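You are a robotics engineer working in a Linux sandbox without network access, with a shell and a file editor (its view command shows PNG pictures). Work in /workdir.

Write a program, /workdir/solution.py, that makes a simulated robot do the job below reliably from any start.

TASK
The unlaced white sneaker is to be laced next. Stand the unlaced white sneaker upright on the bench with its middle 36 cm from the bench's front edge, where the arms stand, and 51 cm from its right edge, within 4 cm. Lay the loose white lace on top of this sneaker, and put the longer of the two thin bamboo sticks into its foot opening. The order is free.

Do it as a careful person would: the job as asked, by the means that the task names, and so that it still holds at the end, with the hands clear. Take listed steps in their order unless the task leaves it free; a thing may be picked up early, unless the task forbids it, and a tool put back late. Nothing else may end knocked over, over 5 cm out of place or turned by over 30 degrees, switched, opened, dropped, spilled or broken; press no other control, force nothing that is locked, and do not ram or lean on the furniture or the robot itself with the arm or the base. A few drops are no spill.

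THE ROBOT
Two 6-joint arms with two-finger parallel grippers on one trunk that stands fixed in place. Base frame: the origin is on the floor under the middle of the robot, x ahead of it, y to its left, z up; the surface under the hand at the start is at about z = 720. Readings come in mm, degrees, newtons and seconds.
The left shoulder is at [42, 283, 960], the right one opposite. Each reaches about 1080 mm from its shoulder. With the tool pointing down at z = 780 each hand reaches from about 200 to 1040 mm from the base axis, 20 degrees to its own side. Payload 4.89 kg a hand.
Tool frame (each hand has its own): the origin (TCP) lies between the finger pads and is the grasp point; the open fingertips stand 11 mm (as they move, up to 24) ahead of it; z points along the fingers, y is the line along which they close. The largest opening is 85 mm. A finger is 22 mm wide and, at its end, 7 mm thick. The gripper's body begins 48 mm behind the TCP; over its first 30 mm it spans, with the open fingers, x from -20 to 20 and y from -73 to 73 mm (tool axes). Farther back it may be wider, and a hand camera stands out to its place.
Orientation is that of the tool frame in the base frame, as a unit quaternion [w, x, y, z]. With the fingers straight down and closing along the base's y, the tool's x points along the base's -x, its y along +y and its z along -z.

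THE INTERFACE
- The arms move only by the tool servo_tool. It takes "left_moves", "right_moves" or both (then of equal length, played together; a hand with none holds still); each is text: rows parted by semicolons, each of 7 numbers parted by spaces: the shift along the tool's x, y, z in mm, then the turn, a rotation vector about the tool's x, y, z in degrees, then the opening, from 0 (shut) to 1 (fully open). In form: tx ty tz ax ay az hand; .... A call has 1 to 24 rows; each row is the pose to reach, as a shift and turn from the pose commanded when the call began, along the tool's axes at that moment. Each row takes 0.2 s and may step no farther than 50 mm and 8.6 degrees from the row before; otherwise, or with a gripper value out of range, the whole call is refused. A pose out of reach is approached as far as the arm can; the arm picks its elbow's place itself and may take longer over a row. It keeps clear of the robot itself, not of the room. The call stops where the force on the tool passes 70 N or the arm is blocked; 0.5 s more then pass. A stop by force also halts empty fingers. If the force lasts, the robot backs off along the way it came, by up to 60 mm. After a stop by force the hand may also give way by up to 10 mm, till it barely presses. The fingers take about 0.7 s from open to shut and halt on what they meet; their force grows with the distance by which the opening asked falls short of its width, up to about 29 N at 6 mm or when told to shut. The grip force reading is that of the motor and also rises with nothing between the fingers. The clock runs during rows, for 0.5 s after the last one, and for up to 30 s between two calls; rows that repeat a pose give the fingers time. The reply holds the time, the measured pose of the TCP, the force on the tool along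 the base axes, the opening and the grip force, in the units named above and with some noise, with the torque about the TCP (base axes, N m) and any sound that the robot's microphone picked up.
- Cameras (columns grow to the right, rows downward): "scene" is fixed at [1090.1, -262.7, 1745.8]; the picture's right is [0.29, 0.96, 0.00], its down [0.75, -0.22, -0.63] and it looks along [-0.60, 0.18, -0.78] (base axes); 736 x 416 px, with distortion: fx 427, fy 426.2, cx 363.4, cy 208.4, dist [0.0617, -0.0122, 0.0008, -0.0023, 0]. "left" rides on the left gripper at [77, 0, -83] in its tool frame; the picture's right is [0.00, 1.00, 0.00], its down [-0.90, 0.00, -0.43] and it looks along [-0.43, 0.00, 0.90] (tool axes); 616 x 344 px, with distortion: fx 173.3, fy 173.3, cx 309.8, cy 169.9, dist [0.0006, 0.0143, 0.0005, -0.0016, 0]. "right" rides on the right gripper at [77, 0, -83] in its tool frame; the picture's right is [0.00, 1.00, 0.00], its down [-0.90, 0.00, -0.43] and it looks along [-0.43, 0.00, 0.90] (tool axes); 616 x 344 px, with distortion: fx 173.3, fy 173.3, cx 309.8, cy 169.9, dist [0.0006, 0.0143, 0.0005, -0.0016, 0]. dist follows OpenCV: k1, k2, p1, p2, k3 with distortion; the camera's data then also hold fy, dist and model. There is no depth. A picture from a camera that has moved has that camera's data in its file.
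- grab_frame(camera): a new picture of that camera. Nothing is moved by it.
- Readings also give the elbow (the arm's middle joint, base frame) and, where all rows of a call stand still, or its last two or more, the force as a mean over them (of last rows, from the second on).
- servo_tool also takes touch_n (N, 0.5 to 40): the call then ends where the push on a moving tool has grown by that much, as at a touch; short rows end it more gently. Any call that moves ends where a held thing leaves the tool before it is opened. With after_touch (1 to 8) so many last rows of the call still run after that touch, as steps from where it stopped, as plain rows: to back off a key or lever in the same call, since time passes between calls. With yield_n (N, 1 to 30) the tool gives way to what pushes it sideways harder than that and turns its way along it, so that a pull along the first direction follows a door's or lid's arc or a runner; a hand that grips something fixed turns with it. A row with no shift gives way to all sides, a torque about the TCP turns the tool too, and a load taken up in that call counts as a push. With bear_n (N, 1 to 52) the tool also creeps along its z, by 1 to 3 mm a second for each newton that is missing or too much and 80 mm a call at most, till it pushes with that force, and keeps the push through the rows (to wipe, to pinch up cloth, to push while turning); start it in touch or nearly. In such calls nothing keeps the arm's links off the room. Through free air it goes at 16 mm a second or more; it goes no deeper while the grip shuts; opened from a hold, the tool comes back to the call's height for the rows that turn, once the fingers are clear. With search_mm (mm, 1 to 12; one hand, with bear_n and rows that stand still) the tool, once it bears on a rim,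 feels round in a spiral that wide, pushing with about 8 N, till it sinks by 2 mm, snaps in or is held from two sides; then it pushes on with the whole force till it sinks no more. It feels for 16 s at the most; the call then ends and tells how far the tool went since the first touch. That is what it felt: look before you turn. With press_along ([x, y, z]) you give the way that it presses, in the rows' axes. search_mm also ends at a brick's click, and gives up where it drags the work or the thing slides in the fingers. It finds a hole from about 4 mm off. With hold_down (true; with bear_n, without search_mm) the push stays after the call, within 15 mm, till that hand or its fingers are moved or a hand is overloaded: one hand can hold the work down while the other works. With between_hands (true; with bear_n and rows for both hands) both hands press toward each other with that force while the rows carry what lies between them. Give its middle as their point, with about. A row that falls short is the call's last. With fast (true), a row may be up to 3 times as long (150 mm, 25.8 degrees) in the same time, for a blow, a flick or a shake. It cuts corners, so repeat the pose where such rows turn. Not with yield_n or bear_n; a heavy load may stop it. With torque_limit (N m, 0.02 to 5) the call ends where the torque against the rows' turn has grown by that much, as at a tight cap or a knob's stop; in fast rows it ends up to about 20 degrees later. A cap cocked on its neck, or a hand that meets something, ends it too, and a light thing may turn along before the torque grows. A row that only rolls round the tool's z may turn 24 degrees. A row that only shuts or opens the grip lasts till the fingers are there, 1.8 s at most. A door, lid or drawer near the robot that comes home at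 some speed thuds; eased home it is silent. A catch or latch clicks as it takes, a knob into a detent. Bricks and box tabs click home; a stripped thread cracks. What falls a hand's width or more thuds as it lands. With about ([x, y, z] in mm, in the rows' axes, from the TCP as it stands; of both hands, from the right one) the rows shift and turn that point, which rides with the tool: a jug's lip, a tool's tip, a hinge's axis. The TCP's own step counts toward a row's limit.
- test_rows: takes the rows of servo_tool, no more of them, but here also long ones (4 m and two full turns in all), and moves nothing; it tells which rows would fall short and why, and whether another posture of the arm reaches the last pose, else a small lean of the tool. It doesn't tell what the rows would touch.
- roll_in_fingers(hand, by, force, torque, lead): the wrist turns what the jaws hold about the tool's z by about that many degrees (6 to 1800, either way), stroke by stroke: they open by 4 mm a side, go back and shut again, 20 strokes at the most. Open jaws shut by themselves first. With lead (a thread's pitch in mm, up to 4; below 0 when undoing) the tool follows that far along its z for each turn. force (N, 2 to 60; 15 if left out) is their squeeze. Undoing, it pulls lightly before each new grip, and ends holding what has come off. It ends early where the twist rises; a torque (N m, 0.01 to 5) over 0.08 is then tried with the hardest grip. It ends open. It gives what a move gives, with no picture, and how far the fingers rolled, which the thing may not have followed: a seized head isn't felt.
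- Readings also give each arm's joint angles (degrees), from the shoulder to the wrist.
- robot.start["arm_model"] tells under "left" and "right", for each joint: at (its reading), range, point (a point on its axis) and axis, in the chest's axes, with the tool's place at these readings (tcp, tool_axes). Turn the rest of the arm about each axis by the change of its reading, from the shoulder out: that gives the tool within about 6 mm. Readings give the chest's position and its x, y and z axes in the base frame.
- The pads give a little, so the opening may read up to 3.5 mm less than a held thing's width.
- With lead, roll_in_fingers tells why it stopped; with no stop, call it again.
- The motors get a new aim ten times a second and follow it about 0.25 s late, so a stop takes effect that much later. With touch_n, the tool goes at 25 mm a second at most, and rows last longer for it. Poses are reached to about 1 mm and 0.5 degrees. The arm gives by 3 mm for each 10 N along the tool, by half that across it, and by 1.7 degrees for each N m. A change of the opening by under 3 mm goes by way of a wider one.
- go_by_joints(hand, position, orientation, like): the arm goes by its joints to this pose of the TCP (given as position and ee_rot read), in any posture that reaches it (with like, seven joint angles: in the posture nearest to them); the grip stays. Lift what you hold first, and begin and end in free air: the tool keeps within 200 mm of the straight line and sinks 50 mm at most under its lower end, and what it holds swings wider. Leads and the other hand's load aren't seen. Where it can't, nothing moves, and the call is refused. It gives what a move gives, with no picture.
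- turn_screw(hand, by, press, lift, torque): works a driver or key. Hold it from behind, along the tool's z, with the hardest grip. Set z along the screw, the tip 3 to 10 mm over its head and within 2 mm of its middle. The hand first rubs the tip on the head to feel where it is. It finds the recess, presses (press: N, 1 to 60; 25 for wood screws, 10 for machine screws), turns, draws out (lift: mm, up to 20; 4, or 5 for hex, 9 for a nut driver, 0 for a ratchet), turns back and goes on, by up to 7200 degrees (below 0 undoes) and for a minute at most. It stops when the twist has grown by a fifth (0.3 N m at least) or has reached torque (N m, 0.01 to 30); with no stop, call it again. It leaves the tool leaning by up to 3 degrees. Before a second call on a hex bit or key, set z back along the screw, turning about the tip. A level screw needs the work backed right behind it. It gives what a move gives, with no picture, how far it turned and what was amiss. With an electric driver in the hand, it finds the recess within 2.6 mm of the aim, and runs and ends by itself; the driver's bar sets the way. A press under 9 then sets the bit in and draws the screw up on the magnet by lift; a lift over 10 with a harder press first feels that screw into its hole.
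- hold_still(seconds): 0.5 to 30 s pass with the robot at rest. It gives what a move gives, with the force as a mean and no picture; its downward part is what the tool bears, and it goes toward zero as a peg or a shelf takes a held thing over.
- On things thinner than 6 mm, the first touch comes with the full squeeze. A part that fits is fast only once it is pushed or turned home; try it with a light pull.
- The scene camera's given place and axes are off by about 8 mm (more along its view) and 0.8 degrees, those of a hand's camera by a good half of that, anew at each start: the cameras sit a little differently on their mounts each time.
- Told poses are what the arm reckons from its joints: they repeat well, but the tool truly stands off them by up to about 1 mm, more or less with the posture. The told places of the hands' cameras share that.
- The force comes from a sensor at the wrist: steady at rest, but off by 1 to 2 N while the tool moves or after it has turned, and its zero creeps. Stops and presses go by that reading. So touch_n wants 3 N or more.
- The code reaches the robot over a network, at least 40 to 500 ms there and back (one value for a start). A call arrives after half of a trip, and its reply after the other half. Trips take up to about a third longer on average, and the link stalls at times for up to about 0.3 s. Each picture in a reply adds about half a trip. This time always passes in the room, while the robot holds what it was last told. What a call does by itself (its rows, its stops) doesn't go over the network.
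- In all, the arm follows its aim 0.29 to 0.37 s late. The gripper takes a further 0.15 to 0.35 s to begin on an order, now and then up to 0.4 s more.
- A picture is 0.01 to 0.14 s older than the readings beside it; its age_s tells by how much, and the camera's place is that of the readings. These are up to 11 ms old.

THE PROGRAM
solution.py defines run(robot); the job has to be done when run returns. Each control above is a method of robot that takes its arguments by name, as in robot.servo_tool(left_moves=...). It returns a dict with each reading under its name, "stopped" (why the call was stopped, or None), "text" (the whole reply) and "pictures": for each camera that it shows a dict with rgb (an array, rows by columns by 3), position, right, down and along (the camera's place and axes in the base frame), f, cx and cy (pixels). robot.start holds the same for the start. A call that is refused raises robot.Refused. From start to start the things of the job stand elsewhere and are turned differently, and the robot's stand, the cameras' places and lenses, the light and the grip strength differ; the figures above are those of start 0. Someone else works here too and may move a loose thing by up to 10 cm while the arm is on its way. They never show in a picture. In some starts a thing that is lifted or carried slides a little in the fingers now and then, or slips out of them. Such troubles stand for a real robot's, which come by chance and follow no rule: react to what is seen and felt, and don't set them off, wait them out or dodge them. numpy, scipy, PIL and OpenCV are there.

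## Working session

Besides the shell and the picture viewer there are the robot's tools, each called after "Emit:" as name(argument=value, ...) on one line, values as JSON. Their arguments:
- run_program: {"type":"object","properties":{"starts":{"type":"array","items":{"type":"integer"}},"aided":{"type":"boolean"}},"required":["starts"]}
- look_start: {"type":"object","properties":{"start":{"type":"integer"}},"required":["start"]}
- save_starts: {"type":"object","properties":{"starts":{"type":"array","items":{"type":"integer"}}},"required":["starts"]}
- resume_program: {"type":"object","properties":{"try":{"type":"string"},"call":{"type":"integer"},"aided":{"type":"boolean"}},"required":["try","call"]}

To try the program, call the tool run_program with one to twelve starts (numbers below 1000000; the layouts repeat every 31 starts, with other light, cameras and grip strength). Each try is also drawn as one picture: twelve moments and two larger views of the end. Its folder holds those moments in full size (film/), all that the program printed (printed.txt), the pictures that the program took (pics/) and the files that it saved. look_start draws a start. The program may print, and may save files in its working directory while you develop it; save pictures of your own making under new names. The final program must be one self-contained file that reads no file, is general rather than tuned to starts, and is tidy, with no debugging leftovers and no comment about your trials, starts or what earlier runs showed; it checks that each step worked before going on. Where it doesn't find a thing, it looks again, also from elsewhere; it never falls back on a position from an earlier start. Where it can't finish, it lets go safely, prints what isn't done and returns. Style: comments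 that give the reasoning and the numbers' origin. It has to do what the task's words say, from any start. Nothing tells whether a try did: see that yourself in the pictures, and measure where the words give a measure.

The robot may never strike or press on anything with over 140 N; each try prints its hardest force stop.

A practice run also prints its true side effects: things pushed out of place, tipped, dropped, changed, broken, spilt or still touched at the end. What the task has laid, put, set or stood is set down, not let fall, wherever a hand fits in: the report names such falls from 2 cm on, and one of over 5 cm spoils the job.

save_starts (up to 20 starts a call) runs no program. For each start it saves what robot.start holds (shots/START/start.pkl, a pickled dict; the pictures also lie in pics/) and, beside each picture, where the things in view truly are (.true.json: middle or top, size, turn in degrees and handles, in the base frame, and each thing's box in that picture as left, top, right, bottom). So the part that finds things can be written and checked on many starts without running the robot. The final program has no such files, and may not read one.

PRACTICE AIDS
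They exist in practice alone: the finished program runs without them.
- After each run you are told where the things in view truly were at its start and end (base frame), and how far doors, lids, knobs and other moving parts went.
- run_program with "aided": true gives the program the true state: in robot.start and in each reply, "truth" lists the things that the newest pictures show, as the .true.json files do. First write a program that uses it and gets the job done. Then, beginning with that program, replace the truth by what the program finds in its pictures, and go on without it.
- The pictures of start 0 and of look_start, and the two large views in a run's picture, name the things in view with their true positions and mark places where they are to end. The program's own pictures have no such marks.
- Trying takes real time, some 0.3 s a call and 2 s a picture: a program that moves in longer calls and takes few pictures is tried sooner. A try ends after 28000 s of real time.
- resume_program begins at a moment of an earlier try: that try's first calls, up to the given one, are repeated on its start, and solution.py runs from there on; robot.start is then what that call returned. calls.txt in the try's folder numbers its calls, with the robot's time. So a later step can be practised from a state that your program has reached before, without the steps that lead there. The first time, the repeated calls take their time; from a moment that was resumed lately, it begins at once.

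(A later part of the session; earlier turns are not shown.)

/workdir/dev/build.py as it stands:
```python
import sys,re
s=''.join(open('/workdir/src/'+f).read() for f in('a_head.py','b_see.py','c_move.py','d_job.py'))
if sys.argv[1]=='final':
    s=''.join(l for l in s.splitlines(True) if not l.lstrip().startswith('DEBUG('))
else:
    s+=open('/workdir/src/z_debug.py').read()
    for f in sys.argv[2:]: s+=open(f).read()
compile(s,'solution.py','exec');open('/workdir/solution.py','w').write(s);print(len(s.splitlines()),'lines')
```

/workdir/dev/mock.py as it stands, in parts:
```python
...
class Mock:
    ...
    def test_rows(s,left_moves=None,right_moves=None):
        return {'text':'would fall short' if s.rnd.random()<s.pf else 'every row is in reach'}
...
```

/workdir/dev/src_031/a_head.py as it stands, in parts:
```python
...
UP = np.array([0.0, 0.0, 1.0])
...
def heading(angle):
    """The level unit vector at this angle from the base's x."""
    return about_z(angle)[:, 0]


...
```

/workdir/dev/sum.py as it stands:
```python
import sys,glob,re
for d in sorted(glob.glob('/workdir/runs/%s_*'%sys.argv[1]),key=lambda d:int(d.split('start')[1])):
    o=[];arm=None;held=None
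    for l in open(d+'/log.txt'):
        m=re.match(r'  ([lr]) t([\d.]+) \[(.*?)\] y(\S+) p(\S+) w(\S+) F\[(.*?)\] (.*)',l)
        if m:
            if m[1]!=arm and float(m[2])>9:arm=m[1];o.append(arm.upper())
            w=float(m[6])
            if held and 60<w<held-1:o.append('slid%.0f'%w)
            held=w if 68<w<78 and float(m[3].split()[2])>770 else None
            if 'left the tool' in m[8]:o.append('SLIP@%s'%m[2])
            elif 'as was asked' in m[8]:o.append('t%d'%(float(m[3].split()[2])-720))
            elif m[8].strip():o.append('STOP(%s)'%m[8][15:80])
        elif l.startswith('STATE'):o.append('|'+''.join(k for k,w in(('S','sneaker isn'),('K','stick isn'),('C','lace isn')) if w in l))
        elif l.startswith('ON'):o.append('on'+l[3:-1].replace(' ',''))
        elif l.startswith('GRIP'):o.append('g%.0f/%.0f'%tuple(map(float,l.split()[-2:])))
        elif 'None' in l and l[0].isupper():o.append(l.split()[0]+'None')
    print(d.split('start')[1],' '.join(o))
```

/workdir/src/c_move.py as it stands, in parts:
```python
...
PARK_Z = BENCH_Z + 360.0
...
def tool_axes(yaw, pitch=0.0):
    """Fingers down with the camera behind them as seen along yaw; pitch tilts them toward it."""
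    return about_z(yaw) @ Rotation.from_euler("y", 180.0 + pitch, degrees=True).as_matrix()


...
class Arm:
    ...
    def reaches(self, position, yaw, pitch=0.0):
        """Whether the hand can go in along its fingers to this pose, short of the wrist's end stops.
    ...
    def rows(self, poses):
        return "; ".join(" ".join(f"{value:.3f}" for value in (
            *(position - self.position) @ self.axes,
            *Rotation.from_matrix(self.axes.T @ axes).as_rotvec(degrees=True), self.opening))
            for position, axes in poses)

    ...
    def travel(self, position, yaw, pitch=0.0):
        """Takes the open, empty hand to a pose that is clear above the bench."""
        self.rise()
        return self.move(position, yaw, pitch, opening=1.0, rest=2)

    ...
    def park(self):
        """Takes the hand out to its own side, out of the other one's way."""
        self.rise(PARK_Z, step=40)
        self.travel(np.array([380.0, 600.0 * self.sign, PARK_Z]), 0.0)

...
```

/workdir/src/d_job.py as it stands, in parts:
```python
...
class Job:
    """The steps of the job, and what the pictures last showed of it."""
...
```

Emit:
run_program(starts=[51,52,53,54,55,56,57,58,59,60,61,85])

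```text
start 51: the program ran to its end; ended at 201 s after 110 calls; force stops 0; side effects: none; picture: runs/032_start51/film.png
truly, at the start (base frame, mm): unlaced white sneaker middle [391.0, 69.0, 773.0], turned 90.0 degrees; workbench top [585.0, 30.0, 720.0], turned -90.0 degrees; white lace middle [401.0, -207.0, 727.0]; bamboo lacing stick middle [620.0, 175.0, 722.0], turned 65.0 degrees; shoe cleaner spray trigger middle [559.0, -481.0, 900.0], turned to -0.0 degrees (shut 0.0, open 20.0); shoe cleaner spray middle [570.0, -510.0, 832.0], turned -70.0 degrees; white sneaker middle [741.0, 295.0, 773.0], turned -54.0 degrees; striped lace middle [729.0, 347.0, 750.0]; sponge middle [600.0, -400.0, 736.0]; brown dusting brush middle [755.0, -335.0, 737.0], turned -2.0 degrees; pale buffing brush middle [695.0, -460.0, 737.0], turned -95.0 degrees; black polishing brush middle [770.0, -465.0, 737.0], turned -86.0 degrees; lid of the black polish middle [865.0, -400.0, 735.0], turned -90.0 degrees; tin of black polish middle [865.0, -400.0, 730.0], turned -90.0 degrees; blue palm brush middle [899.0, 282.0, 735.0], turned -65.0 degrees; black canvas shoe middle [869.0, 110.0, 764.0], turned -6.0 degrees
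truly, at the end (base frame, mm): unlaced white sneaker middle [578.0, -76.0, 773.0], turned 90.0 degrees; white lace middle [581.0, -50.0, 803.0]; bamboo lacing stick middle [581.0, -149.0, 792.0], turned 91.0 degrees; cream polishing rag middle [772.0, -83.0, 726.0], its own corners [[693.0, -57.0, 723.0], [695.0, -58.0, 729.0], [844.0, -47.0, 729.0], [842.0, -44.0, 723.0]], 55% lying open; black canvas shoe middle [807.0, 18.0, 764.0], turned 169.0 degrees; shoe cleaner spray trigger middle [559.0, -481.0, 900.0], turned to -0.0 degrees (shut 0.0, open 20.0)
truly, parts that move: shoe cleaner spray trigger turns from 0 (shut) to 20 (open) degrees: -0 at the start, -0 to -0 on the way, -0 at the end
Moving the sneaker.
Putting the stick in.
Laying the lace.
Done: the sneaker stands at its place, with the stick in it and the lace on top.
rounds 4

start 52: the program ran to its end; ended at 214 s after 111 calls; force stops 0; side effects: none; picture: runs/032_start52/film.png
truly, at the start (base frame, mm): unlaced white sneaker middle [340.0, 136.0, 773.0], turned -87.0 degrees; workbench top [485.0, -70.0, 720.0], turned -90.0 degrees; white lace middle [301.0, -307.0, 727.0]; bamboo lacing stick middle [520.0, 75.0, 722.0], turned 65.0 degrees; striped lace middle [629.0, 247.0, 750.0]; white sneaker middle [641.0, 195.0, 773.0], turned -54.0 degrees; cream polishing rag middle [672.0, -183.0, 726.0], its own corners [[593.0, -157.0, 723.0], [595.0, -158.0, 729.0], [744.0, -147.0, 729.0], [742.0, -144.0, 723.0]], 55% lying open; shoe cleaner spray trigger middle [459.0, -581.0, 900.0], turned to -0.0 degrees (shut 0.0, open 20.0); brown dusting brush middle [655.0, -435.0, 737.0], turned -2.0 degrees; black canvas shoe middle [707.0, -82.0, 764.0],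 turned 169.0 degrees; blue palm brush middle [799.0, 182.0, 735.0], turned -65.0 degrees; sponge middle [500.0, -500.0, 736.0]
truly, at the end (base frame, mm): unlaced white sneaker middle [477.0, -166.0, 773.0], turned 90.0 degrees; workbench top [485.0, -70.0, 720.0], turned -90.0 degrees; white lace middle [472.0, -147.0, 803.0]; bamboo lacing stick middle [478.0, -240.0, 793.0], turned 90.0 degrees; cream polishing rag middle [672.0, -183.0, 726.0], its own corners [[593.0, -157.0, 723.0], [595.0, -158.0, 729.0], [744.0, -147.0, 729.0], [742.0, -144.0, 723.0]], 55% lying open; black canvas shoe middle [707.0, -82.0, 764.0], turned 169.0 degrees; shoe cleaner spray trigger middle [459.0, -581.0, 900.0], turned to -0.0 degrees (shut 0.0, open 20.0)
truly, parts that move: shoe cleaner spray trigger turns from 0 (shut) to 20 (open) degrees: -0 at the start, -0 to -0 on the way, -0 at the end
Moving the sneaker.
Putting the stick in.
Laying the lace.
Done: the sneaker stands at its place, with the stick in it and the lace on top.
rounds 4

start 53: the program ran to its end; ended at 181 s after 100 calls; force stops 0; side effects: none; picture: runs/032_start53/film.png
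truly, at the start (base frame, mm): unlaced white sneaker middle [258.0, 64.0, 773.0], turned 91.0 degrees; workbench top [535.0, -20.0, 720.0], turned -90.0 degrees; white lace middle [351.0, -257.0, 727.0]; bamboo lacing stick middle [570.0, 125.0, 722.0], turned 65.0 degrees; striped lace middle [679.0, 297.0, 750.0]; white sneaker middle [691.0, 245.0, 773.0], turned -54.0 degrees; shoe cleaner spray trigger middle [509.0, -531.0, 900.0], turned to -0.0 degrees (shut 0.0, open 20.0); blue palm brush middle [849.0, 232.0, 735.0], turned -65.0 degrees; cream polishing rag middle [722.0, -133.0, 726.0], its own corners [[643.0, -107.0, 723.0], [645.0, -108.0, 729.0], [794.0, -97.0, 729.0], [792.0, -94.0, 723.0]], 55% lying open; black canvas shoe middle [818.0, 60.0, 764.0], turned -6.0 degrees; sponge middle [550.0, -450.0, 736.0]; black lace middle [881.0, 161.0, 742.0]; brown dusting brush middle [705.0, -385.0, 737.0], turned -2.0 degrees; black lace middle [887.0, 176.0, 730.0]; black canvas shoe middle [757.0, -32.0, 764.0], turned 169.0 degrees
truly, at the end (base frame, mm): unlaced white sneaker middle [529.0, -116.0, 773.0], turned 90.0 degrees; workbench top [535.0, -20.0, 720.0], turned -90.0 degrees; white lace middle [533.0, -92.0, 804.0]; bamboo lacing stick middle [531.0, -191.0, 793.0], turned 90.0 degrees; cream polishing rag middle [722.0, -133.0, 726.0], its own corners [[643.0, -107.0, 723.0], [645.0, -108.0, 729.0], [794.0, -97.0, 729.0], [792.0, -94.0, 723.0]], 55% lying open; black canvas shoe middle [757.0, -32.0, 764.0], turned 169.0 degrees; shoe cleaner spray trigger middle [509.0, -531.0, 900.0], turned to -0.0 degrees (shut 0.0, open 20.0)
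truly, parts that move: shoe cleaner spray trigger turns from 0 (shut) to 20 (open) degrees: -0 at the start, -0 to -0 on the way, -0 at the end
Moving the sneaker.
Putting the stick in.
Laying the lace.
Done: the sneaker stands at its place, with the stick in it and the lace on top.
rounds 4

start 54: the program ran to its end; ended at 316 s after 145 calls; force stops 0; side effects: none; picture: runs/032_start54/film.png
truly, at the start (base frame, mm): unlaced white sneaker middle [312.0, 274.0, 773.0], turned 87.0 degrees; workbench top [585.0, 30.0, 720.0], turned -90.0 degrees; white lace middle [401.0, -207.0, 727.0]; bamboo lacing stick middle [620.0, 175.0, 722.0], turned 65.0 degrees; striped lace middle [729.0, 347.0, 750.0]; white sneaker middle [741.0, 295.0, 773.0], turned -54.0 degrees; beige skate shoe middle [1000.0, 475.0, 867.0], turned 19.0 degrees
truly, at the end (base frame, mm): unlaced white sneaker middle [581.0, -61.0, 773.0], turned 89.0 degrees; white lace middle [584.0, -38.0, 804.0]; bamboo lacing stick middle [581.0, -135.0, 793.0], turned 90.0 degrees; cream polishing rag middle [772.0, -83.0, 726.0], its own corners [[693.0, -57.0, 723.0], [695.0, -58.0, 729.0], [844.0, -47.0, 729.0], [842.0, -44.0, 723.0]], 55% lying open; black canvas shoe middle [807.0, 18.0, 764.0], turned 169.0 degrees; shoe cleaner spray trigger middle [559.0, -481.0, 900.0], turned to -0.0 degrees (shut 0.0, open 20.0)
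truly, parts that move: shoe cleaner spray trigger turns from 0 (shut) to 20 (open) degrees: -0 at the start, -0 to -0 on the way, -0 at the end
Moving the sneaker.
Putting the stick in.
Putting the stick in.
Laying the lace.
Done: the sneaker stands at its place, with the stick in it and the lace on top.
rounds 5

start 55: the program ran to its end; ended at 230 s after 121 calls; force stops 0; side effects: none; picture: runs/032_start55/film.png
truly, at the start (base frame, mm): unlaced white sneaker middle [371.0, 146.0, 773.0], turned 46.0 degrees; workbench top [585.0, 30.0, 720.0], turned -90.0 degrees; white lace middle [401.0, -207.0, 727.0]; bamboo lacing stick middle [620.0, 175.0, 722.0], turned 65.0 degrees; striped lace middle [729.0, 347.0, 750.0]; shoe cleaner spray trigger middle [560.0, -481.0, 900.0], turned to -0.0 degrees (shut 0.0, open 20.0); white sneaker middle [741.0, 295.0, 773.0], turned -54.0 degrees; beige skate shoe middle [1000.0, 475.0, 867.0], turned 19.0 degrees; sponge middle [600.0, -400.0, 736.0]; cream polishing rag middle [772.0, -83.0, 726.0], its own corners [[693.0, -57.0, 723.0], [695.0, -58.0, 729.0], [844.0, -46.0, 729.0], [842.0, -44.0, 723.0]], 55% lying open; brown dusting brush middle [755.0, -335.0, 737.0], turned -2.0 degrees
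truly, at the end (base frame, mm): unlaced white sneaker middle [587.0, -68.0, 773.0], turned 90.0 degrees; white lace middle [592.0, -43.0, 802.0]; bamboo lacing stick middle [590.0, -140.0, 792.0], turned 90.0 degrees; cream polishing rag middle [772.0, -83.0, 726.0], its own corners [[693.0, -57.0, 723.0], [695.0, -58.0, 729.0], [844.0, -46.0, 729.0], [842.0, -44.0, 723.0]], 55% lying open; black canvas shoe middle [807.0, 19.0, 764.0], turned 169.0 degrees; shoe cleaner spray trigger middle [560.0, -481.0, 900.0], turned to -0.0 degrees (shut 0.0, open 20.0)
truly, parts that move: shoe cleaner spray trigger turns from 0 (shut) to 20 (open) degrees: -0 at the start, -0 to -0 on the way, -0 at the end
Moving the sneaker.
Moving the sneaker.
Putting the stick in.
Laying the lace.
Done: the sneaker stands at its place, with the stick in it and the lace on top.
rounds 5

start 56: the program ran to its end; ended at 202 s after 97 calls; force stops 0; side effects: none; picture: runs/032_start56/film.png
truly, at the start (base frame, mm): unlaced white sneaker middle [379.0, 93.0, 773.0], turned -46.0 degrees; workbench top [535.0, -20.0, 720.0], turned -90.0 degrees; white lace middle [351.0, -257.0, 727.0]; bamboo lacing stick middle [570.0, 125.0, 722.0], turned 65.0 degrees; shoe cleaner spray trigger middle [509.0, -531.0, 900.0], turned to -0.0 degrees (shut 0.0, open 20.0); sponge middle [550.0, -450.0, 736.0]; white sneaker middle [691.0, 245.0, 773.0], turned -54.0 degrees; striped lace middle [679.0, 297.0, 750.0]; brown dusting brush middle [705.0, -385.0, 737.0], turned -2.0 degrees; shoe cleaner spray middle [520.0, -560.0, 832.0], turned -70.0 degrees; cream polishing rag middle [722.0, -133.0, 726.0], its own corners [[643.0, -107.0, 723.0], [645.0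, -108.0, 729.0], [794.0, -97.0, 729.0], [792.0, -94.0, 723.0]], 55% lying open; pale buffing brush middle [645.0, -510.0, 737.0], turned -95.0 degrees
truly, at the end (base frame, mm): unlaced white sneaker middle [530.0, -121.0, 773.0], turned 90.0 degrees; workbench top [535.0, -20.0, 720.0], turned -90.0 degrees; white lace middle [536.0, -97.0, 802.0]; bamboo lacing stick middle [532.0, -195.0, 792.0], turned 90.0 degrees; cream polishing rag middle [722.0, -133.0, 726.0], its own corners [[643.0, -107.0, 723.0], [645.0, -108.0, 729.0], [794.0, -97.0, 729.0], [792.0, -94.0, 723.0]], 55% lying open; black canvas shoe middle [757.0, -32.0, 764.0], turned 169.0 degrees; shoe cleaner spray trigger middle [509.0, -531.0, 900.0], turned to -0.0 degrees (shut 0.0, open 20.0)
truly, parts that move: shoe cleaner spray trigger turns from 0 (shut) to 20 (open) degrees: -0 at the start, -0 to -0 on the way, -0 at the end
Moving the sneaker.
Putting the stick in.
Laying the lace.
Done: the sneaker stands at its place, with the stick in it and the lace on top.
rounds 4

start 57: the program ran to its end; ended at 999 s after 605 calls; force stops 0; side effects: none; picture: runs/032_start57/film.png
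truly, at the start (base frame, mm): unlaced white sneaker middle [273.0, 140.0, 773.0], turned -87.0 degrees; workbench top [535.0, -20.0, 720.0], turned -90.0 degrees; white lace middle [351.0, -257.0, 727.0]; bamboo lacing stick middle [570.0, 125.0, 722.0], turned 65.0 degrees; striped lace middle [679.0, 297.0, 750.0]; white sneaker middle [691.0, 245.0, 773.0], turned -54.0 degrees; shoe cleaner spray trigger middle [509.0, -531.0, 900.0], turned to -0.0 degrees (shut 0.0, open 20.0); brown dusting brush middle [705.0, -385.0, 737.0], turned -2.0 degrees; cream polishing rag middle [722.0, -133.0, 726.0], its own corners [[643.0, -107.0, 723.0], [645.0, -108.0, 729.0], [794.0, -97.0, 729.0], [792.0, -94.0, 723.0]], 55% lying open; sponge middle [550.0, -450.0, 736.0]; black canvas shoe middle [757.0, -32.0, 764.0], turned 169.0 degrees; blue palm brush middle [849.0, 232.0, 735.0], turned -65.0 degrees; beige skate shoe middle [950.0, 425.0, 867.0], turned 19.0 degrees; pale buffing brush middle [645.0, -510.0, 737.0], turned -95.0 degrees; shoe cleaner spray middle [520.0, -560.0, 832.0], turned -70.0 degrees
truly, at the end (base frame, mm): unlaced white sneaker middle [246.0, 193.0, 773.0], turned -88.0 degrees; workbench top [535.0, -20.0, 720.0], turned -90.0 degrees; white lace middle [351.0, -257.0, 727.0]; bamboo lacing stick middle [570.0, 125.0, 722.0], turned 65.0 degrees; shoe cleaner spray trigger middle [509.0, -531.0, 900.0], turned to -0.0 degrees (shut 0.0, open 20.0); shoe cleaner spray middle [520.0, -560.0, 832.0], turned -70.0 degrees; sponge middle [550.0, -450.0, 736.0]; pale buffing brush middle [645.0, -510.0, 737.0], turned -95.0 degrees
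truly, parts that move: shoe cleaner spray trigger turns from 0 (shut) to 20 (open) degrees: -0 at the start, -0 to -0 on the way, -0 at the end
Moving the sneaker.
Moving the sneaker.
Moving the sneaker.
Moving the sneaker.
Moving the sneaker.
Moving the sneaker.
Moving the sneaker.
Moving the sneaker.
Moving the sneaker.
Moving the sneaker.
Moving the sneaker.
Moving the sneaker.
Moving the sneaker.
Moving the sneaker.
Moving the sneaker.
Moving the sneaker.
Moving the sneaker.
Moving the sneaker.
Moving the sneaker.
Moving the sneaker.
Moving the sneaker.
Moving the sneaker.
Moving the sneaker.
Moving the sneaker.
Moving the sneaker.
Moving the sneaker.
Moving the sneaker.
Moving the sneaker.
Moving the sneaker.
Moving the sneaker.
Too many attempts failed.
Not finished: the sneaker isn't at its place; the stick isn't in the foot opening; the lace isn't on the sneaker.
rounds 30

start 58: the program ran to its end; ended at 215 s after 101 calls; force stops 0; side effects: none; picture: runs/032_start58/film.png
truly, at the start (base frame, mm): unlaced white sneaker middle [401.0, 46.0, 773.0], turned 131.0 degrees; workbench top [585.0, -20.0, 720.0], turned -90.0 degrees; white lace middle [401.0, -257.0, 727.0]; bamboo lacing stick middle [620.0, 125.0, 722.0], turned 65.0 degrees; shoe cleaner spray trigger middle [559.0, -531.0, 900.0], turned to -0.0 degrees (shut 0.0, open 20.0); white sneaker middle [741.0, 245.0, 773.0], turned -54.0 degrees; striped lace middle [729.0, 297.0, 750.0]; brown dusting brush middle [755.0, -385.0, 737.0], turned -2.0 degrees; sponge middle [600.0, -450.0, 736.0]; cream polishing rag middle [772.0, -133.0, 726.0], its own corners [[693.0, -107.0, 723.0], [695.0, -108.0, 729.0], [844.0, -97.0, 729.0], [842.0, -94.0, 723.0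]], 55% lying open; shoe cleaner spray middle [570.0, -560.0, 832.0], turned -70.0 degrees; pale buffing brush middle [695.0, -510.0, 737.0], turned -95.0 degrees
truly, at the end (base frame, mm): unlaced white sneaker middle [582.0, -125.0, 773.0], turned 90.0 degrees; workbench top [585.0, -20.0, 720.0], turned -90.0 degrees; white lace middle [586.0, -101.0, 803.0]; bamboo lacing stick middle [583.0, -200.0, 793.0], turned 90.0 degrees; cream polishing rag middle [772.0, -133.0, 726.0], its own corners [[693.0, -107.0, 723.0], [695.0, -108.0, 729.0], [844.0, -97.0, 729.0], [842.0, -94.0, 723.0]], 55% lying open; black canvas shoe middle [807.0, -32.0, 764.0], turned 169.0 degrees; shoe cleaner spray trigger middle [559.0, -531.0, 900.0], turned to -0.0 degrees (shut 0.0, open 20.0)
truly, parts that move: shoe cleaner spray trigger turns from 0 (shut) to 20 (open) degrees: -0 at the start, -0 to -0 on the way, -0 at the end
Moving the sneaker.
Putting the stick in.
Laying the lace.
Done: the sneaker stands at its place, with the stick in it and the lace on top.
rounds 4

start 59: the program ran to its end; ended at 229 s after 105 calls; force stops 0; side effects: none; picture: runs/032_start59/film.png
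truly, at the start (base frame, mm): unlaced white sneaker middle [337.0, 218.0, 773.0], turned 1.0 degrees; workbench top [485.0, 30.0, 720.0], turned -90.0 degrees; white lace middle [301.0, -207.0, 727.0]; bamboo lacing stick middle [520.0, 175.0, 722.0], turned 65.0 degrees; cream polishing rag middle [672.0, -83.0, 726.0], its own corners [[593.0, -57.0, 723.0], [595.0, -58.0, 729.0], [744.0, -47.0, 729.0], [742.0, -44.0, 723.0]], 55% lying open; striped lace middle [629.0, 347.0, 750.0]; black canvas shoe middle [707.0, 18.0, 764.0], turned 169.0 degrees; beige skate shoe middle [900.0, 475.0, 867.0], turned 19.0 degrees; white sneaker middle [641.0, 295.0, 773.0], turned -54.0 degrees; shoe cleaner spray trigger middle [459.0, -481.0, 900.0], turned to -0.0 degrees (shut 0.0, open 20.0); brown dusting brush middle [655.0, -335.0, 737.0], turned -2.0 degrees
truly, at the end (base frame, mm): unlaced white sneaker middle [481.0, -65.0, 773.0], turned 89.0 degrees; white lace middle [482.0, -41.0, 802.0]; bamboo lacing stick middle [480.0, -138.0, 792.0], turned 89.0 degrees; cream polishing rag middle [672.0, -83.0, 726.0], its own corners [[593.0, -57.0, 723.0], [595.0, -58.0, 729.0], [744.0, -47.0, 729.0], [742.0, -44.0, 723.0]], 55% lying open; black canvas shoe middle [707.0, 18.0, 764.0], turned 169.0 degrees; shoe cleaner spray trigger middle [459.0, -481.0, 900.0], turned to -0.0 degrees (shut 0.0, open 20.0)
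truly, parts that move: shoe cleaner spray trigger turns from 0 (shut) to 20 (open) degrees: -0 at the start, -0 to -0 on the way, -0 at the end
Moving the sneaker.
Putting the stick in.
Laying the lace.
Done: the sneaker stands at its place, with the stick in it and the lace on top.
rounds 4

start 60: the program ran to its end; ended at 234 s after 118 calls; force stops 0; side effects: none; picture: runs/032_start60/film.png
truly, at the start (base frame, mm): unlaced white sneaker middle [339.0, 32.0, 773.0], turned 2.0 degrees; workbench top [585.0, -20.0, 720.0], turned -90.0 degrees; white lace middle [401.0, -257.0, 727.0]; bamboo lacing stick middle [620.0, 125.0, 722.0], turned 65.0 degrees; shoe cleaner spray trigger middle [559.0, -531.0, 900.0], turned to -0.0 degrees (shut 0.0, open 20.0); brown dusting brush middle [755.0, -385.0, 737.0], turned -2.0 degrees; white sneaker middle [741.0, 245.0, 773.0], turned -54.0 degrees; striped lace middle [729.0, 297.0, 750.0]; sponge middle [600.0, -450.0, 736.0]; shoe cleaner spray middle [570.0, -560.0, 832.0], turned -70.0 degrees; cream polishing rag middle [772.0, -133.0, 726.0], its own corners [[693.0, -107.0, 723.0], [695.0, -108.0, 729.0], [844.0, -97.0, 729.0], [842.0, -94.0, 723.0]], 55% lying open; pale buffing brush middle [695.0, -510.0, 737.0], turned -95.0 degrees; black polishing brush middle [770.0, -515.0, 737.0], turned -86.0 degrees; lid of the black polish middle [865.0, -450.0, 735.0], turned -90.0 degrees; black canvas shoe middle [807.0, -32.0, 764.0], turned 169.0 degrees
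truly, at the end (base frame, mm): unlaced white sneaker middle [583.0, -115.0, 773.0], turned 89.0 degrees; workbench top [585.0, -20.0, 720.0], turned -90.0 degrees; white lace middle [586.0, -90.0, 803.0]; bamboo lacing stick middle [582.0, -183.0, 790.0], turned 89.0 degrees; cream polishing rag middle [772.0, -133.0, 726.0], its own corners [[693.0, -107.0, 723.0], [695.0, -108.0, 729.0], [844.0, -97.0, 729.0], [842.0, -94.0, 723.0]], 55% lying open; black canvas shoe middle [807.0, -32.0, 764.0], turned 169.0 degrees; shoe cleaner spray trigger middle [559.0, -531.0, 900.0], turned to -0.0 degrees (shut 0.0, open 20.0)
truly, parts that move: shoe cleaner spray trigger turns from 0 (shut) to 20 (open) degrees: -0 at the start, -0 to -0 on the way, -0 at the end
Moving the sneaker.
Putting the stick in.
It slipped out of the fingers.
Putting the stick in.
Laying the lace.
Done: the sneaker stands at its place, with the stick in it and the lace on top.
rounds 5

start 61: the program ran to its end; ended at 178 s after 98 calls; force stops 0; side effects: none; picture: runs/032_start61/film.png
truly, at the start (base frame, mm): unlaced white sneaker middle [292.0, 29.0, 773.0], turned 51.0 degrees; workbench top [535.0, -70.0, 720.0], turned -90.0 degrees; white lace middle [351.0, -307.0, 727.0]; bamboo lacing stick middle [570.0, 75.0, 722.0], turned 65.0 degrees; shoe cleaner spray trigger middle [510.0, -581.0, 900.0], turned to -0.0 degrees (shut 0.0, open 20.0); sponge middle [550.0, -500.0, 736.0]; shoe cleaner spray middle [520.0, -610.0, 832.0], turned -70.0 degrees; brown dusting brush middle [705.0, -435.0, 737.0], turned -2.0 degrees; white sneaker middle [691.0, 195.0, 773.0], turned -54.0 degrees; striped lace middle [679.0, 247.0, 750.0]; pale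 buffing brush middle [645.0, -560.0, 737.0], turned -95.0 degrees; cream polishing rag middle [722.0, -183.0, 726.0], its own corners [[643.0, -157.0, 723.0], [645.0, -158.0, 729.0], [794.0, -146.0, 729.0], [792.0, -144.0, 723.0]], 55% lying open
truly, at the end (base frame, mm): unlaced white sneaker middle [534.0, -165.0, 773.0], turned 89.0 degrees; workbench top [535.0, -70.0, 720.0], turned -90.0 degrees; white lace middle [536.0, -139.0, 802.0]; bamboo lacing stick middle [536.0, -239.0, 792.0], turned 90.0 degrees; cream polishing rag middle [722.0, -183.0, 726.0], its own corners [[643.0, -157.0, 723.0], [645.0, -158.0, 729.0], [794.0, -146.0, 729.0], [792.0, -144.0, 723.0]], 55% lying open; black canvas shoe middle [757.0, -81.0, 764.0], turned 169.0 degrees; shoe cleaner spray trigger middle [510.0, -581.0, 900.0], turned to -0.0 degrees (shut 0.0, open 20.0)
truly, parts that move: shoe cleaner spray trigger turns from 0 (shut) to 20 (open) degrees: -0 at the start, -0 to -0 on the way, -0 at the end
Moving the sneaker.
Putting the stick in.
Laying the lace.
Done: the sneaker stands at its place, with the stick in it and the lace on top.
rounds 4

start 85: the program ran to its end; ended at 211 s after 112 calls; force stops 0; side effects: none; picture: runs/032_start85/film.png
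truly, at the start (base frame, mm): unlaced white sneaker middle [312.0, 274.0, 773.0], turned 87.0 degrees; workbench top [585.0, 30.0, 720.0], turned -90.0 degrees; white lace middle [401.0, -207.0, 727.0]; bamboo lacing stick middle [620.0, 175.0, 722.0], turned 65.0 degrees; cream polishing rag middle [772.0, -83.0, 726.0], its own corners [[693.0, -57.0, 723.0], [695.0, -58.0, 729.0], [844.0, -47.0, 729.0], [842.0, -44.0, 723.0]], 55% lying open; black canvas shoe middle [807.0, 18.0, 764.0], turned 169.0 degrees; striped lace middle [729.0, 347.0, 750.0]
truly, at the end (base frame, mm): unlaced white sneaker middle [599.0, -70.0, 773.0], turned 90.0 degrees; white lace middle [606.0, -46.0, 805.0]; bamboo lacing stick middle [600.0, -145.0, 793.0], turned 90.0 degrees; cream polishing rag middle [772.0, -83.0, 726.0], its own corners [[693.0, -57.0, 723.0], [695.0, -58.0, 729.0], [844.0, -47.0, 729.0], [842.0, -44.0, 723.0]], 55% lying open; black canvas shoe middle [807.0, 18.0, 764.0], turned 169.0 degrees; shoe cleaner spray trigger middle [559.0, -481.0, 900.0], turned to -0.0 degrees (shut 0.0, open 20.0)
truly, parts that move: shoe cleaner spray trigger turns from 0 (shut) to 20 (open) degrees: -0 at the start, -0 to -0 on the way, -0 at the end
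Moving the sneaker.
Putting the stick in.
Laying the lace.
It slipped out of the fingers.
Done: the sneaker stands at its place, with the stick in it and the lace on top.
rounds 4
```

```bash
cd /workdir && python3 dev/sum.py 032 | cut -c1-260; awk '/^STATE/{n++} n>=1 && n<=3' runs/032_start57/log.txt | grep -vE "^(cand|loops|room|  PIC|ON|lace)" | cut -c1-200
```

```text
51 R |SKC on[0.011,0.010] |KC L g65/0 g65/0 t24 t24 R on[0.011,0.012] |C g-30/0 g-30/0 t100 t100 on[0.200,0.203] |
52 R |SKC L R on[0.024,0.020] |KC g66/0 g65/0 t24 t24 on[0.025,0.027] |C g-30/15 g-30/15 t103 t102 on[0.247,0.177] |
53 R |SKC on[0.027,0.022] |KC g65/0 g65/0 t24 t24 on[0.023,0.028] |C g-30/0 g-30/0 t101 t101 on[0.294,0.189] |
54 R L |SKC R on[0.025,0.015] |KC L g65/0 g65/0 t24 t24 R on[0.027,0.020] |KC L g65/0 g65/0 t24 t24 R on[0.021,0.016] |C g-30/0 g-30/0 t99 t99 on[0.267,0.150] |
55 R |SKC on[0.020,0.035] |SKC on[0.021,0.029] |KC L g65/0 g65/0 t24 t24 R on[0.021,0.026] |C g-30/0 g-30/0 t99 t99 on[0.365,0.130] |
56 R |SKC on[0.019,0.024] |KC g65/0 g65/0 t24 t24 on[0.022,0.029] |C g-30/0 g-30/0 t102 t102 on[0.363,0.191] |
57 R L |SKC t98 t97 on[0.021,0.016] |SKC on[0.020,0.035] |SKC on[0.021,0.026] |SKC on[0.021,0.028] |SKC on[0.020,0.028] |SKC on[0.020,0.028] |SKC on[0.020,0.025] |SKC on[0.020,0.026] |SKC on[0.022,0.026] |SKC on[0.021,0.027] |SKC on[0.021,0.028] |SKC on[0.020,
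58 R |SKC on[0.023,0.021] |KC g65/0 g65/0 t24 t24 t135 on[0.021,0.026] |C g-30/0 g-30/0 t101 t101 on[0.274,0.204] |
59 R L |SKC R on[0.030,0.019] |KC g65/0 g65/0 t24 t24 on[0.022,0.032] |C g-30/0 g-30/0 t101 t101 on[0.323,0.242] |
60 R |SKC on[0.026,0.029] |KC g66/0 g65/0 t24 t24 SLIP@94.5 on[0.021,0.023] |KC g66/0 g66/0 t24 t24 on[0.022,0.025] |C g-30/0 g-30/0 t99 t99 on[0.376,0.262] |
61 R |SKC on[0.025,0.028] |KC g65/0 g65/0 t23 t23 t23 on[0.025,0.028] |C g-30/0 g-30/0 t97 t97 on[0.328,0.226] |
85 R L |SKC R on[0.025,0.016] |KC L g65/0 g65/0 t24 t24 t135 t135 R on[0.024,0.017] |C g-40/0 g-40/0 SLIP@168.0 t99 t99 on[0.220,0.185] |
STATE Place(x=272.498, y=141.308, yaw=-85.621) ["the sneaker isn't at its place", "the stick isn't in the foot opening", "the lace isn't on the sneaker"]
  l t34.1 [ 421.9  -62.5 1174.9] y-0 p0 w85.1 F[-0.1  0.2  0.4] 
TRACK Place(x=270.283, y=142.483, yaw=-85.789)
END Place(x=531.9, y=-121.899, yaw=90) 0.0
SPOT [376.9 -16.9 720. ] 169.779
  l t38.5 [266.3 187.  913. ] y-86 p-0 w85.1 F[ 0.5  1.9 -0.7] 
TRACK Place(x=273.129, y=138.413, yaw=-85.918)
  l t40.9 [269.1 183.1 858.5] y-86 p-0 w85.1 F[ 0.5  1.7 -0.3] 
  l t43.7 [269.7 182.7 818.2] y-86 p0 w85.1 F[ 1.3 -0.6  0. ] stopped in row 10 (left hand): the force on the tool changed by as much as was asked; the commanded pose now l
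  l t45.0 [269.1 182.6 817.3] y-86 p0 w85.1 F[ 1.2 -1.5  1.7] stopped in row 3 (left hand): the force on the tool changed by as much as was asked; the commanded pose now li
  l t46.9 [268.9 183.9 910.5] y-86 p-0 w85.1 F[-0.3 -0.3  0. ] 
  l t49.8 [383.3  70.2 940.6] y-35 p27 w85.1 F[-0.5 -2.1  1.2] 
  l t53.7 [267.6 144.2 992.7] y35 p-17 w85.1 F[-0.2 -1.2 -0.3] 
MEASURE [Place(x=244.745, y=194.306, yaw=-86.725), Place(x=245.505, y=194.596, yaw=-87.577)]
IN [-85.9 -39.1] [-37.4 -57.7] 32.0 0.306
IN [-159.5 -102.5] [-66.1 -67.6] 32.0 0.755
STATE Place(x=245.505, y=194.596, yaw=-87.577) ["the sneaker isn't at its place", "the stick isn't in the foot opening", "the lace isn't on the sneaker"]
  l t57.3 [ 420.8  -62.1 1174.4] y-0 p0 w85.1 F[-0.9 -1.4  0.9] 
TRACK Place(x=242.279, y=195.693, yaw=-86.760)
END Place(x=531.9, y=-121.899, yaw=90) 0.0
SPOT [361.9  43.1 720. ] 171.143
  l t61.7 [239.7 240.7 913.6] y-87 p-0 w85.1 F[-0.   0.4 -0.4] 
TRACK Place(x=246.438, y=190.658, yaw=-87.039)
  l t63.8 [243.4 235.4 914. ] y-87 p0 w85.1 F[-0.1  0.1 -0. ] 
TRACK Place(x=246.261, y=190.892, yaw=-87.066)
  l t66.1 [242.5 236.7 859.3] y-87 p0 w85.1 F[0.4 0.1 0.2] 
  l t69.4 [243.6 235.7 808.2] y-87 p0 w85.1 F[ 0.1  0.  -0.2] 
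  l t70.5 [243.4 235.5 807.2] y-87 p0 w85.1 F[-0.4  0.   0. ] 
  l t71.7 [243.5 235.5 807.3] y-87 p0 w85.1 F[ 0.  -0.2  0. ] 
  l t72.8 [243.5 235.5 807.3] y-87 p0 w85.1 F[-0.2  0.1  0. ] 
  l t73.9 [243.5 235.5 807.3] y-87 p0 w85.1 F[-0.2 -0.3  0.1] 
  l t75.0 [243.5 235.5 807.3] y-87 p0 w85.1 F[-0.2  0.  -0.3] 
  l t76.1 [243.5 235.5 807.3] y-87 p0 w85.1 F[ 0.  -0.1 -0.2] 
  l t77.2 [243.5 235.5 807.3] y-87 p0 w85.1 F[0.1 0.  0. ] 
  l t79.5 [242.9 235.5 910. ] y-87 p0 w85.1 F[ 0.3 -0.3 -0.7] 
  l t82.4 [358.4 123.5 940.6] y-35 p27 w85.1 F[-0.2 -2.1  1. ] 
  l t86.2 [239.3 196.4 991.9] y35 p-17 w85.1 F[-0.1 -1.1 -0.5] 
MEASURE [Place(x=245.673, y=193.523, yaw=-86.626), Place(x=246.225, y=193.893, yaw=-87.689)]
IN [-145.1  -42.2] [-16.  -57.4] 32.0 0.347
STATE Place(x=246.225, y=193.893, yaw=-87.689) ["the sneaker isn't at its place", "the stick isn't in the foot opening", "the lace isn't on the sneaker"]
  l t90.3 [ 422.   -61.9 1174. ] y0 p0 w85.1 F[-0.  -1.6  0.6] 
TRACK Place(x=242.272, y=195.457, yaw=-86.693)
END Place(x=531.9, y=-121.899, yaw=90) 0.0
SPOT [361.9  43.1 720. ] 174.140
  l t94.7 [241.2 240.2 912.6] y-87 p-0 w85.1 F[ 0.5  0.5 -0.4] 
TRACK Place(x=246.642, y=190.546, yaw=-87.199)
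  l t96.7 [242.8 235.6 913.9] y-87 p0 w85.1 F[ 0.5  0.  -0.1] 
TRACK Place(x=246.207, y=190.965, yaw=-87.004)
  l t99.1 [242.7 235.5 859.3] y-87 p0 w85.1 F[ 0.8 -0.   0.1] 
  l t102.4 [243.2 235.5 807.2] y-87 p0 w85.1 F[0.  0.  0.3] 
  l t103.5 [243.2 235.5 807.3] y-87 p0 w85.1 F[0.1 0.1 0.2] 
  l t104.6 [243.1 235.5 807.3] y-87 p0 w85.1 F[-0.2 -0.2  0.2] 
  l t105.7 [243.2 235.5 807.3] y-87 p0 w85.1 F[-0.1  0.  -0.1] 
  l t106.8 [243.1 235.5 807.3] y-87 p0 w85.1 F[ 0.  -0.1  0. ] 
  l t108.0 [243.1 235.5 807.3] y-87 p0 w85.1 F[-0.2 -0.1 -0.3] 
  l t109.1 [243.1 235.5 807.3] y-87 p0 w85.1 F[-0.1  0.2 -0.1] 
  l t110.2 [243.2 235.5 807.3] y-87 p0 w85.1 F[-0.4 -0.1  0.2] 
  l t112.3 [242.6 235.5 910.2] y-87 p0 w85.1 F[ 0.2  0.2 -0.3] 
  l t115.2 [357.1 124.  940.8] y-35 p27 w85.1 F[-0.4 -2.1  0.9] 
  l t119.1 [240.5 196.9 993.4] y35 p-17 w85.1 F[-0.4 -1.2 -0.6] 
MEASURE [Place(x=245.602, y=193.609, yaw=-86.497), Place(x=246.138, y=193.854, yaw=-87.684)]
IN [-144.1  -42.1] [-17.3 -57.2] 32.0 0.333
```

```bash
cd /workdir && awk '/^STATE/{n++} n==2' runs/032_start54/log.txt | grep -vE "^(cand|loops|room|  PIC|ON|lace|MEAS)" | cut -c1-150 | sed -n '12,34p'; echo; grep -B5 -A6 "left the tool" runs/032_start85/log.txt | cut -c1-140
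```

```text
GRIP -0.419 34.018 [597.2 125.5 744. ] 65.187 0.0
  l t106.0 [597.3 126.  864.3] y65 p0 w21.3 F[-0.3 -4.1  0.4] 
  l t111.5 [597.5 125.4 752.1] y65 p0 w21.3 F[-0.3  0.1  0. ] 
  l t113.7 [597.3 125.4 744.1] y65 p0 w21.3 F[ 0.1 -0.1  0.3] stopped in row 8 (left hand): the force on the tool changed by as much as was asked; the
  l t115.1 [597.4 125.4 744.3] y65 p0 w21.3 F[-0.2 -0.4  0.2] stopped in row 4 (left hand): the force on the tool changed by as much as was asked; the
  l t117.1 [596.8 125.5 744.4] y65 p0 w3.5 F[-0.2 -0.3  0. ] 
  l t120.5 [597.3 125.6 909.8] y65 p0 w3.5 F[ 0.1 -0.3 -0.7] 
  l t123.3 [460.2  -0.4 927.2] y90 p0 w3.5 F[-0.1 -0.8 -0.1] 
TRACK Place(x=581.647, y=-62.115, yaw=89.370)
  l t127.3 [ 458.8 -248.8  949.3] y89 p40 w3.5 F[-1.1  0.7 -1. ] 
  l t129.6 [ 578.8 -249.3  948.4] y89 p40 w3.5 F[-0.8  0.2 -0.9] 
  l t135.2 [ 579.9 -164.6  862.9] y89 p40 w3.5 F[ 0.1 -0.1  0.1] 
  l t136.7 [ 580.  -157.   854.2] y89 p40 w3.5 F[ 0.  -0.3 -0.3] 
HEEL [0.229, 0.529]
  l t140.4 [ 578.9 -249.3  949.2] y89 p40 w3.5 F[-0.1  0.3 -0.8] 
  l t144.6 [595.3 124.6 910.7] y65 p-0 w3.5 F[ 1.4 -0.1  0.8] 
  l t152.3 [597.1 126.2 744.3] y66 p-0 w3.5 F[-0.6  0.3  2.5] 
  l t153.9 [596.9 126.2 744.1] y65 p-0 w20.6 F[-1.1  0.5  2.9] 
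  l t156.8 [ 599.5  125.4 1079.7] y66 p0 w20.6 F[-0.6 -0.2 -0.7] 
  l t160.8 [ 379.8  600.3 1079.6] y-0 p-0 w85.0 F[-0.1  2.3  0.2] 
  r t164.6 [ 491.6 -122.4 1079.9] y-0 p-0 w85.0 F[-0.1  0.9  0.6] 
  r t167.3 [ 693.4 -149.6  940.3] y-35 p27 w85.0 F[0.  0.3 0.9] 
  r t170.9 [575.7 -75.7 992.4] y35 p-17 w85.0 F[-0.8  0.9 -0.1] 

  r t164.7 [ 399.9 -205.6  744. ] y-40 p-0 w85.2 F[0.4 0.3 0.4] 
  PIC 21
lace 0.283 2360.0
COIL 2.526
  r t165.9 [ 400.  -206.2  738.1] y-40 p-0 w68.3 F[0.2 1.1 3.1] 
  r t168.0 [ 400.2 -205.7  738.9] y-40 p0 w60.0 F[0.2 0.2 0.1] stopped in row 2 (right hand): the held thing left the tool; the commanded po
  r t169.7 [ 400.4 -205.9  740.8] y-40 p0 w50.0 F[-0.2  0.3  0.3] 
  r t171.3 [ 400.  -205.6  742.2] y-40 p0 w40.0 F[0.5 0.6 2.5] 
  r t173.5 [ 400.  -206.5  743.2] y-40 p0 w31.6 F[-0.1  0.1  0.8] 
  r t174.6 [ 400.2 -205.6  744. ] y-40 p0 w21.9 F[ 0.4 -0.2  0. ] 
  r t176.3 [ 400.  -206.5  746.3] y-40 p0 w15.1 F[ 0.   0.1 -0.2] 
  r t178.1 [ 399.8 -206.4  747.5] y-40 p0 w10.0 F[-0.1  0.1 -0.2] 
```

```bash
cd /workdir && grep -h "^HEEL" runs/032_*/log.txt | tr '\n' ' '; cat > dev/x_map.py <<'E'
def _run(robot):
    job=Job(robot);job.idle.park()
    for side in range(2):
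        arm=job.arm;arm.travel(np.array([400.,60,PARK_Z]),0.0);print(arm.side)
        for bearing in(-20,-45,-65):
            for r in(170,200,230,260,290):
                p=np.r_[(60,420),784]+r*heading(bearing);o=[]
                for y in(10,55,100,145):
                    f=[]
                    for yaw in(y,y-180):
                        f.append(next(('%3d'%pitch for pitch in(0,15,-15,30,-30) if arm.reaches(p,yaw,pitch)),'  -'))
                    o.append('/'.join(f))
                print(bearing,r,p[:2].round(),' | '.join(o))
        p=np.r_[243,235,784.];print(robot.test_rows(**{arm.side+'_moves':arm.rows([(p+100*UP,tool_axes(-87)),(p,tool_axes(-87))])})['text'])
        arm.park();job.arm,job.idle=job.idle,job.arm
E
python3 dev/build.py dev dev/x_map.py
```

```text
HEEL [0.511, 0.501] HEEL [0.562, 0.621] HEEL [0.566, 0.634] HEEL [0.229, 0.529] HEEL [0.517, 0.415] HEEL [0.581, 0.639] HEEL [0.529, 0.509] HEEL [0.498, 0.556] HEEL [0.560, 0.613] HEEL [0.576, 0.630] HEEL [0.473, 0.400] 1222 lines
```

Emit:
resume_program(try="032_start57", call=1)

```text
start 57: the program ran to its end; ended at 215 s after 818 calls; force stops 0; side effects: none; picture: runs/033_start57/film.png
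truly, at the start (base frame, mm): unlaced white sneaker middle [273.0, 140.0, 773.0], turned -87.0 degrees; workbench top [535.0, -20.0, 720.0], turned -90.0 degrees; white lace middle [351.0, -257.0, 727.0]; bamboo lacing stick middle [570.0, 125.0, 722.0], turned 65.0 degrees; striped lace middle [679.0, 297.0, 750.0]; white sneaker middle [691.0, 245.0, 773.0], turned -54.0 degrees; shoe cleaner spray trigger middle [509.0, -531.0, 900.0], turned to -0.0 degrees (shut 0.0, open 20.0); brown dusting brush middle [705.0, -385.0, 737.0], turned -2.0 degrees; cream polishing rag middle [722.0, -133.0, 726.0], its own corners [[643.0, -107.0, 723.0], [645.0, -108.0, 729.0], [794.0, -97.0, 729.0], [792.0, -94.0, 723.0]], 55% lying open; sponge middle [550.0, -450.0, 736.0]; black canvas shoe middle [757.0, -32.0, 764.0], turned 169.0 degrees; blue palm brush middle [849.0, 232.0, 735.0], turned -65.0 degrees; beige skate shoe middle [950.0, 425.0, 867.0], turned 19.0 degrees; pale buffing brush middle [645.0, -510.0, 737.0], turned -95.0 degrees; shoe cleaner spray middle [520.0, -560.0, 832.0], turned -70.0 degrees
truly, at the end (base frame, mm): unlaced white sneaker middle [273.0, 140.0, 773.0], turned -87.0 degrees; workbench top [535.0, -20.0, 720.0], turned -90.0 degrees; white lace middle [351.0, -257.0, 727.0]; bamboo lacing stick middle [570.0, 125.0, 722.0], turned 65.0 degrees; shoe cleaner spray trigger middle [509.0, -531.0, 900.0], turned to -0.0 degrees (shut 0.0, open 20.0); shoe cleaner spray middle [520.0, -560.0, 832.0], turned -70.0 degrees; sponge middle [550.0, -450.0, 736.0]; pale buffing brush middle [645.0, -510.0, 737.0], turned -95.0 degrees
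truly, parts that move: shoe cleaner spray trigger turns from 0 (shut) to 20 (open) degrees: -0 at the start, -0 to -0 on the way, -0 at the end
right
-20 170 [220. 362.]   -/  - |   -/  - |   -/  - |   -/  -
-20 200 [248. 352.]   -/  - |   -/  - |   -/  - |   -/  -
-20 230 [276. 341.]   -/  - |   -/  - |   -/ 30 |   -/  -
-20 260 [304. 331.]  30/  - |  15/  - |   -/ 15 |   -/ 15
-20 290 [333. 321.]  15/  - |   0/  - |   0/  0 |   0/ 15
-45 170 [180. 300.]   -/  - |   -/  - |   -/  - |   -/  -
-45 200 [201. 279.]   -/  - |   -/  - |   -/  - |   -/  -
-45 230 [223. 257.]   -/  - |   -/  - |   -/  - |   -/  -
-45 260 [244. 236.]  30/  - |   -/  - |   -/ 30 | -30/ 30
-45 290 [265. 215.]   0/  - |   -/  - | -30/ 15 |   0/ 15
-65 170 [132. 266.]   -/  - |   -/  - |   -/  - |   -/  -
-65 200 [145. 239.]   -/  - |   -/  - |   -/  - |   -/  -
-65 230 [157. 212.]   -/  - |   -/  - |   -/  - |   -/  -
-65 260 [170. 184.]   -/  - |   -/  - |   -/  - |   -/  -
-65 290 [183. 157.]   -/  - |   -/  - |   -/  - |   -/  -
right hand would fall short: row 1, 2 (row 1: the arm would meet the other arm; short by 67.0 mm and 19.0 degrees; no clear posture reaches the last pose from here; it does with the tool turned by [-1.0, 15.0, 0.0] degrees about the base axes)
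left
-20 170 [220. 362.]  30/  - |   -/  - |   -/  - | -30/ 30
-20 200 [248. 352.]  30/  - |   -/  - |   -/ 30 | -30/ 30
-20 230 [276. 341.]  15/  - |  30/  - | -30/ 30 | -15/ 15
-20 260 [304. 331.]  15/  - |  15/-15 | -15/ 15 | -15/ 15
-20 290 [333. 321.]   0/  - |   0/  0 |   0/  0 |   0/  0
-45 170 [180. 300.]   -/  - |   -/  - |   -/  - |   -/  -
-45 200 [201. 279.]  30/  - |   -/  - |   -/  - |   -/  -
-45 230 [223. 257.]  15/  - | -30/ 30 | -15/ 15 | -15/ 15
-45 260 [244. 236.]  15/-15 | -15/ 15 | -15/ 15 | -15/ 15
-45 290 [265. 215.]   0/  0 |   0/  0 |   0/  0 |   -/  0
-65 170 [132. 266.]   -/  - |   -/  - |   -/  - |   -/  -
-65 200 [145. 239.]   -/  - |   -/  - |   -/  - |   -/  -
-65 230 [157. 212.]   -/  - |   -/  - |   -/  - |   -/  -
-65 260 [170. 184.]   -/  - |   -/  - |   -/  - |   -/  -
-65 290 [183. 157.]   -/  - |   -/  - |   -/  - |   -/  -
left hand would fall short: row 2 (row 2: the arm would meet the robot's body; short by 23.0 mm and 0.0 degrees; no clear posture reaches the last pose from here; it does with the tool turned by [-1.0, 15.0, 0.0] degrees about the base axes)
rounds 0
```

```bash
cd /workdir && cat > dev/x_map.py <<'E'
def _run(robot):
    job=Job(robot);job.idle.park()
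    for side in range(2):
        arm=job.arm;arm.travel(np.array([400.,60,PARK_Z]),0.0);print(arm.side)
        for yy in(0,90,180):
            for x in(180,195,210,225):
                p=np.array([x,yy,784.]);o=[]
                for y in(45,88,135):
                    f=[]
                    for yaw in(y,y-180):
                        f.append(next(('%3d'%pitch for pitch in(0,15,-15,30,-30) if arm.reaches(p,yaw,pitch)),'  -'))
                    o.append('/'.join(f))
                print(p[:2].round(),' | '.join(o))
        p=np.r_[180,90,784.];print(robot.test_rows(**{arm.side+'_moves':arm.rows([(p+100*UP,tool_axes(-87)),(p,tool_axes(-87))])})['text'])
        arm.park();job.arm,job.idle=job.idle,job.arm
E
python3 dev/build.py dev dev/x_map.py
```

```text
1222 lines
```

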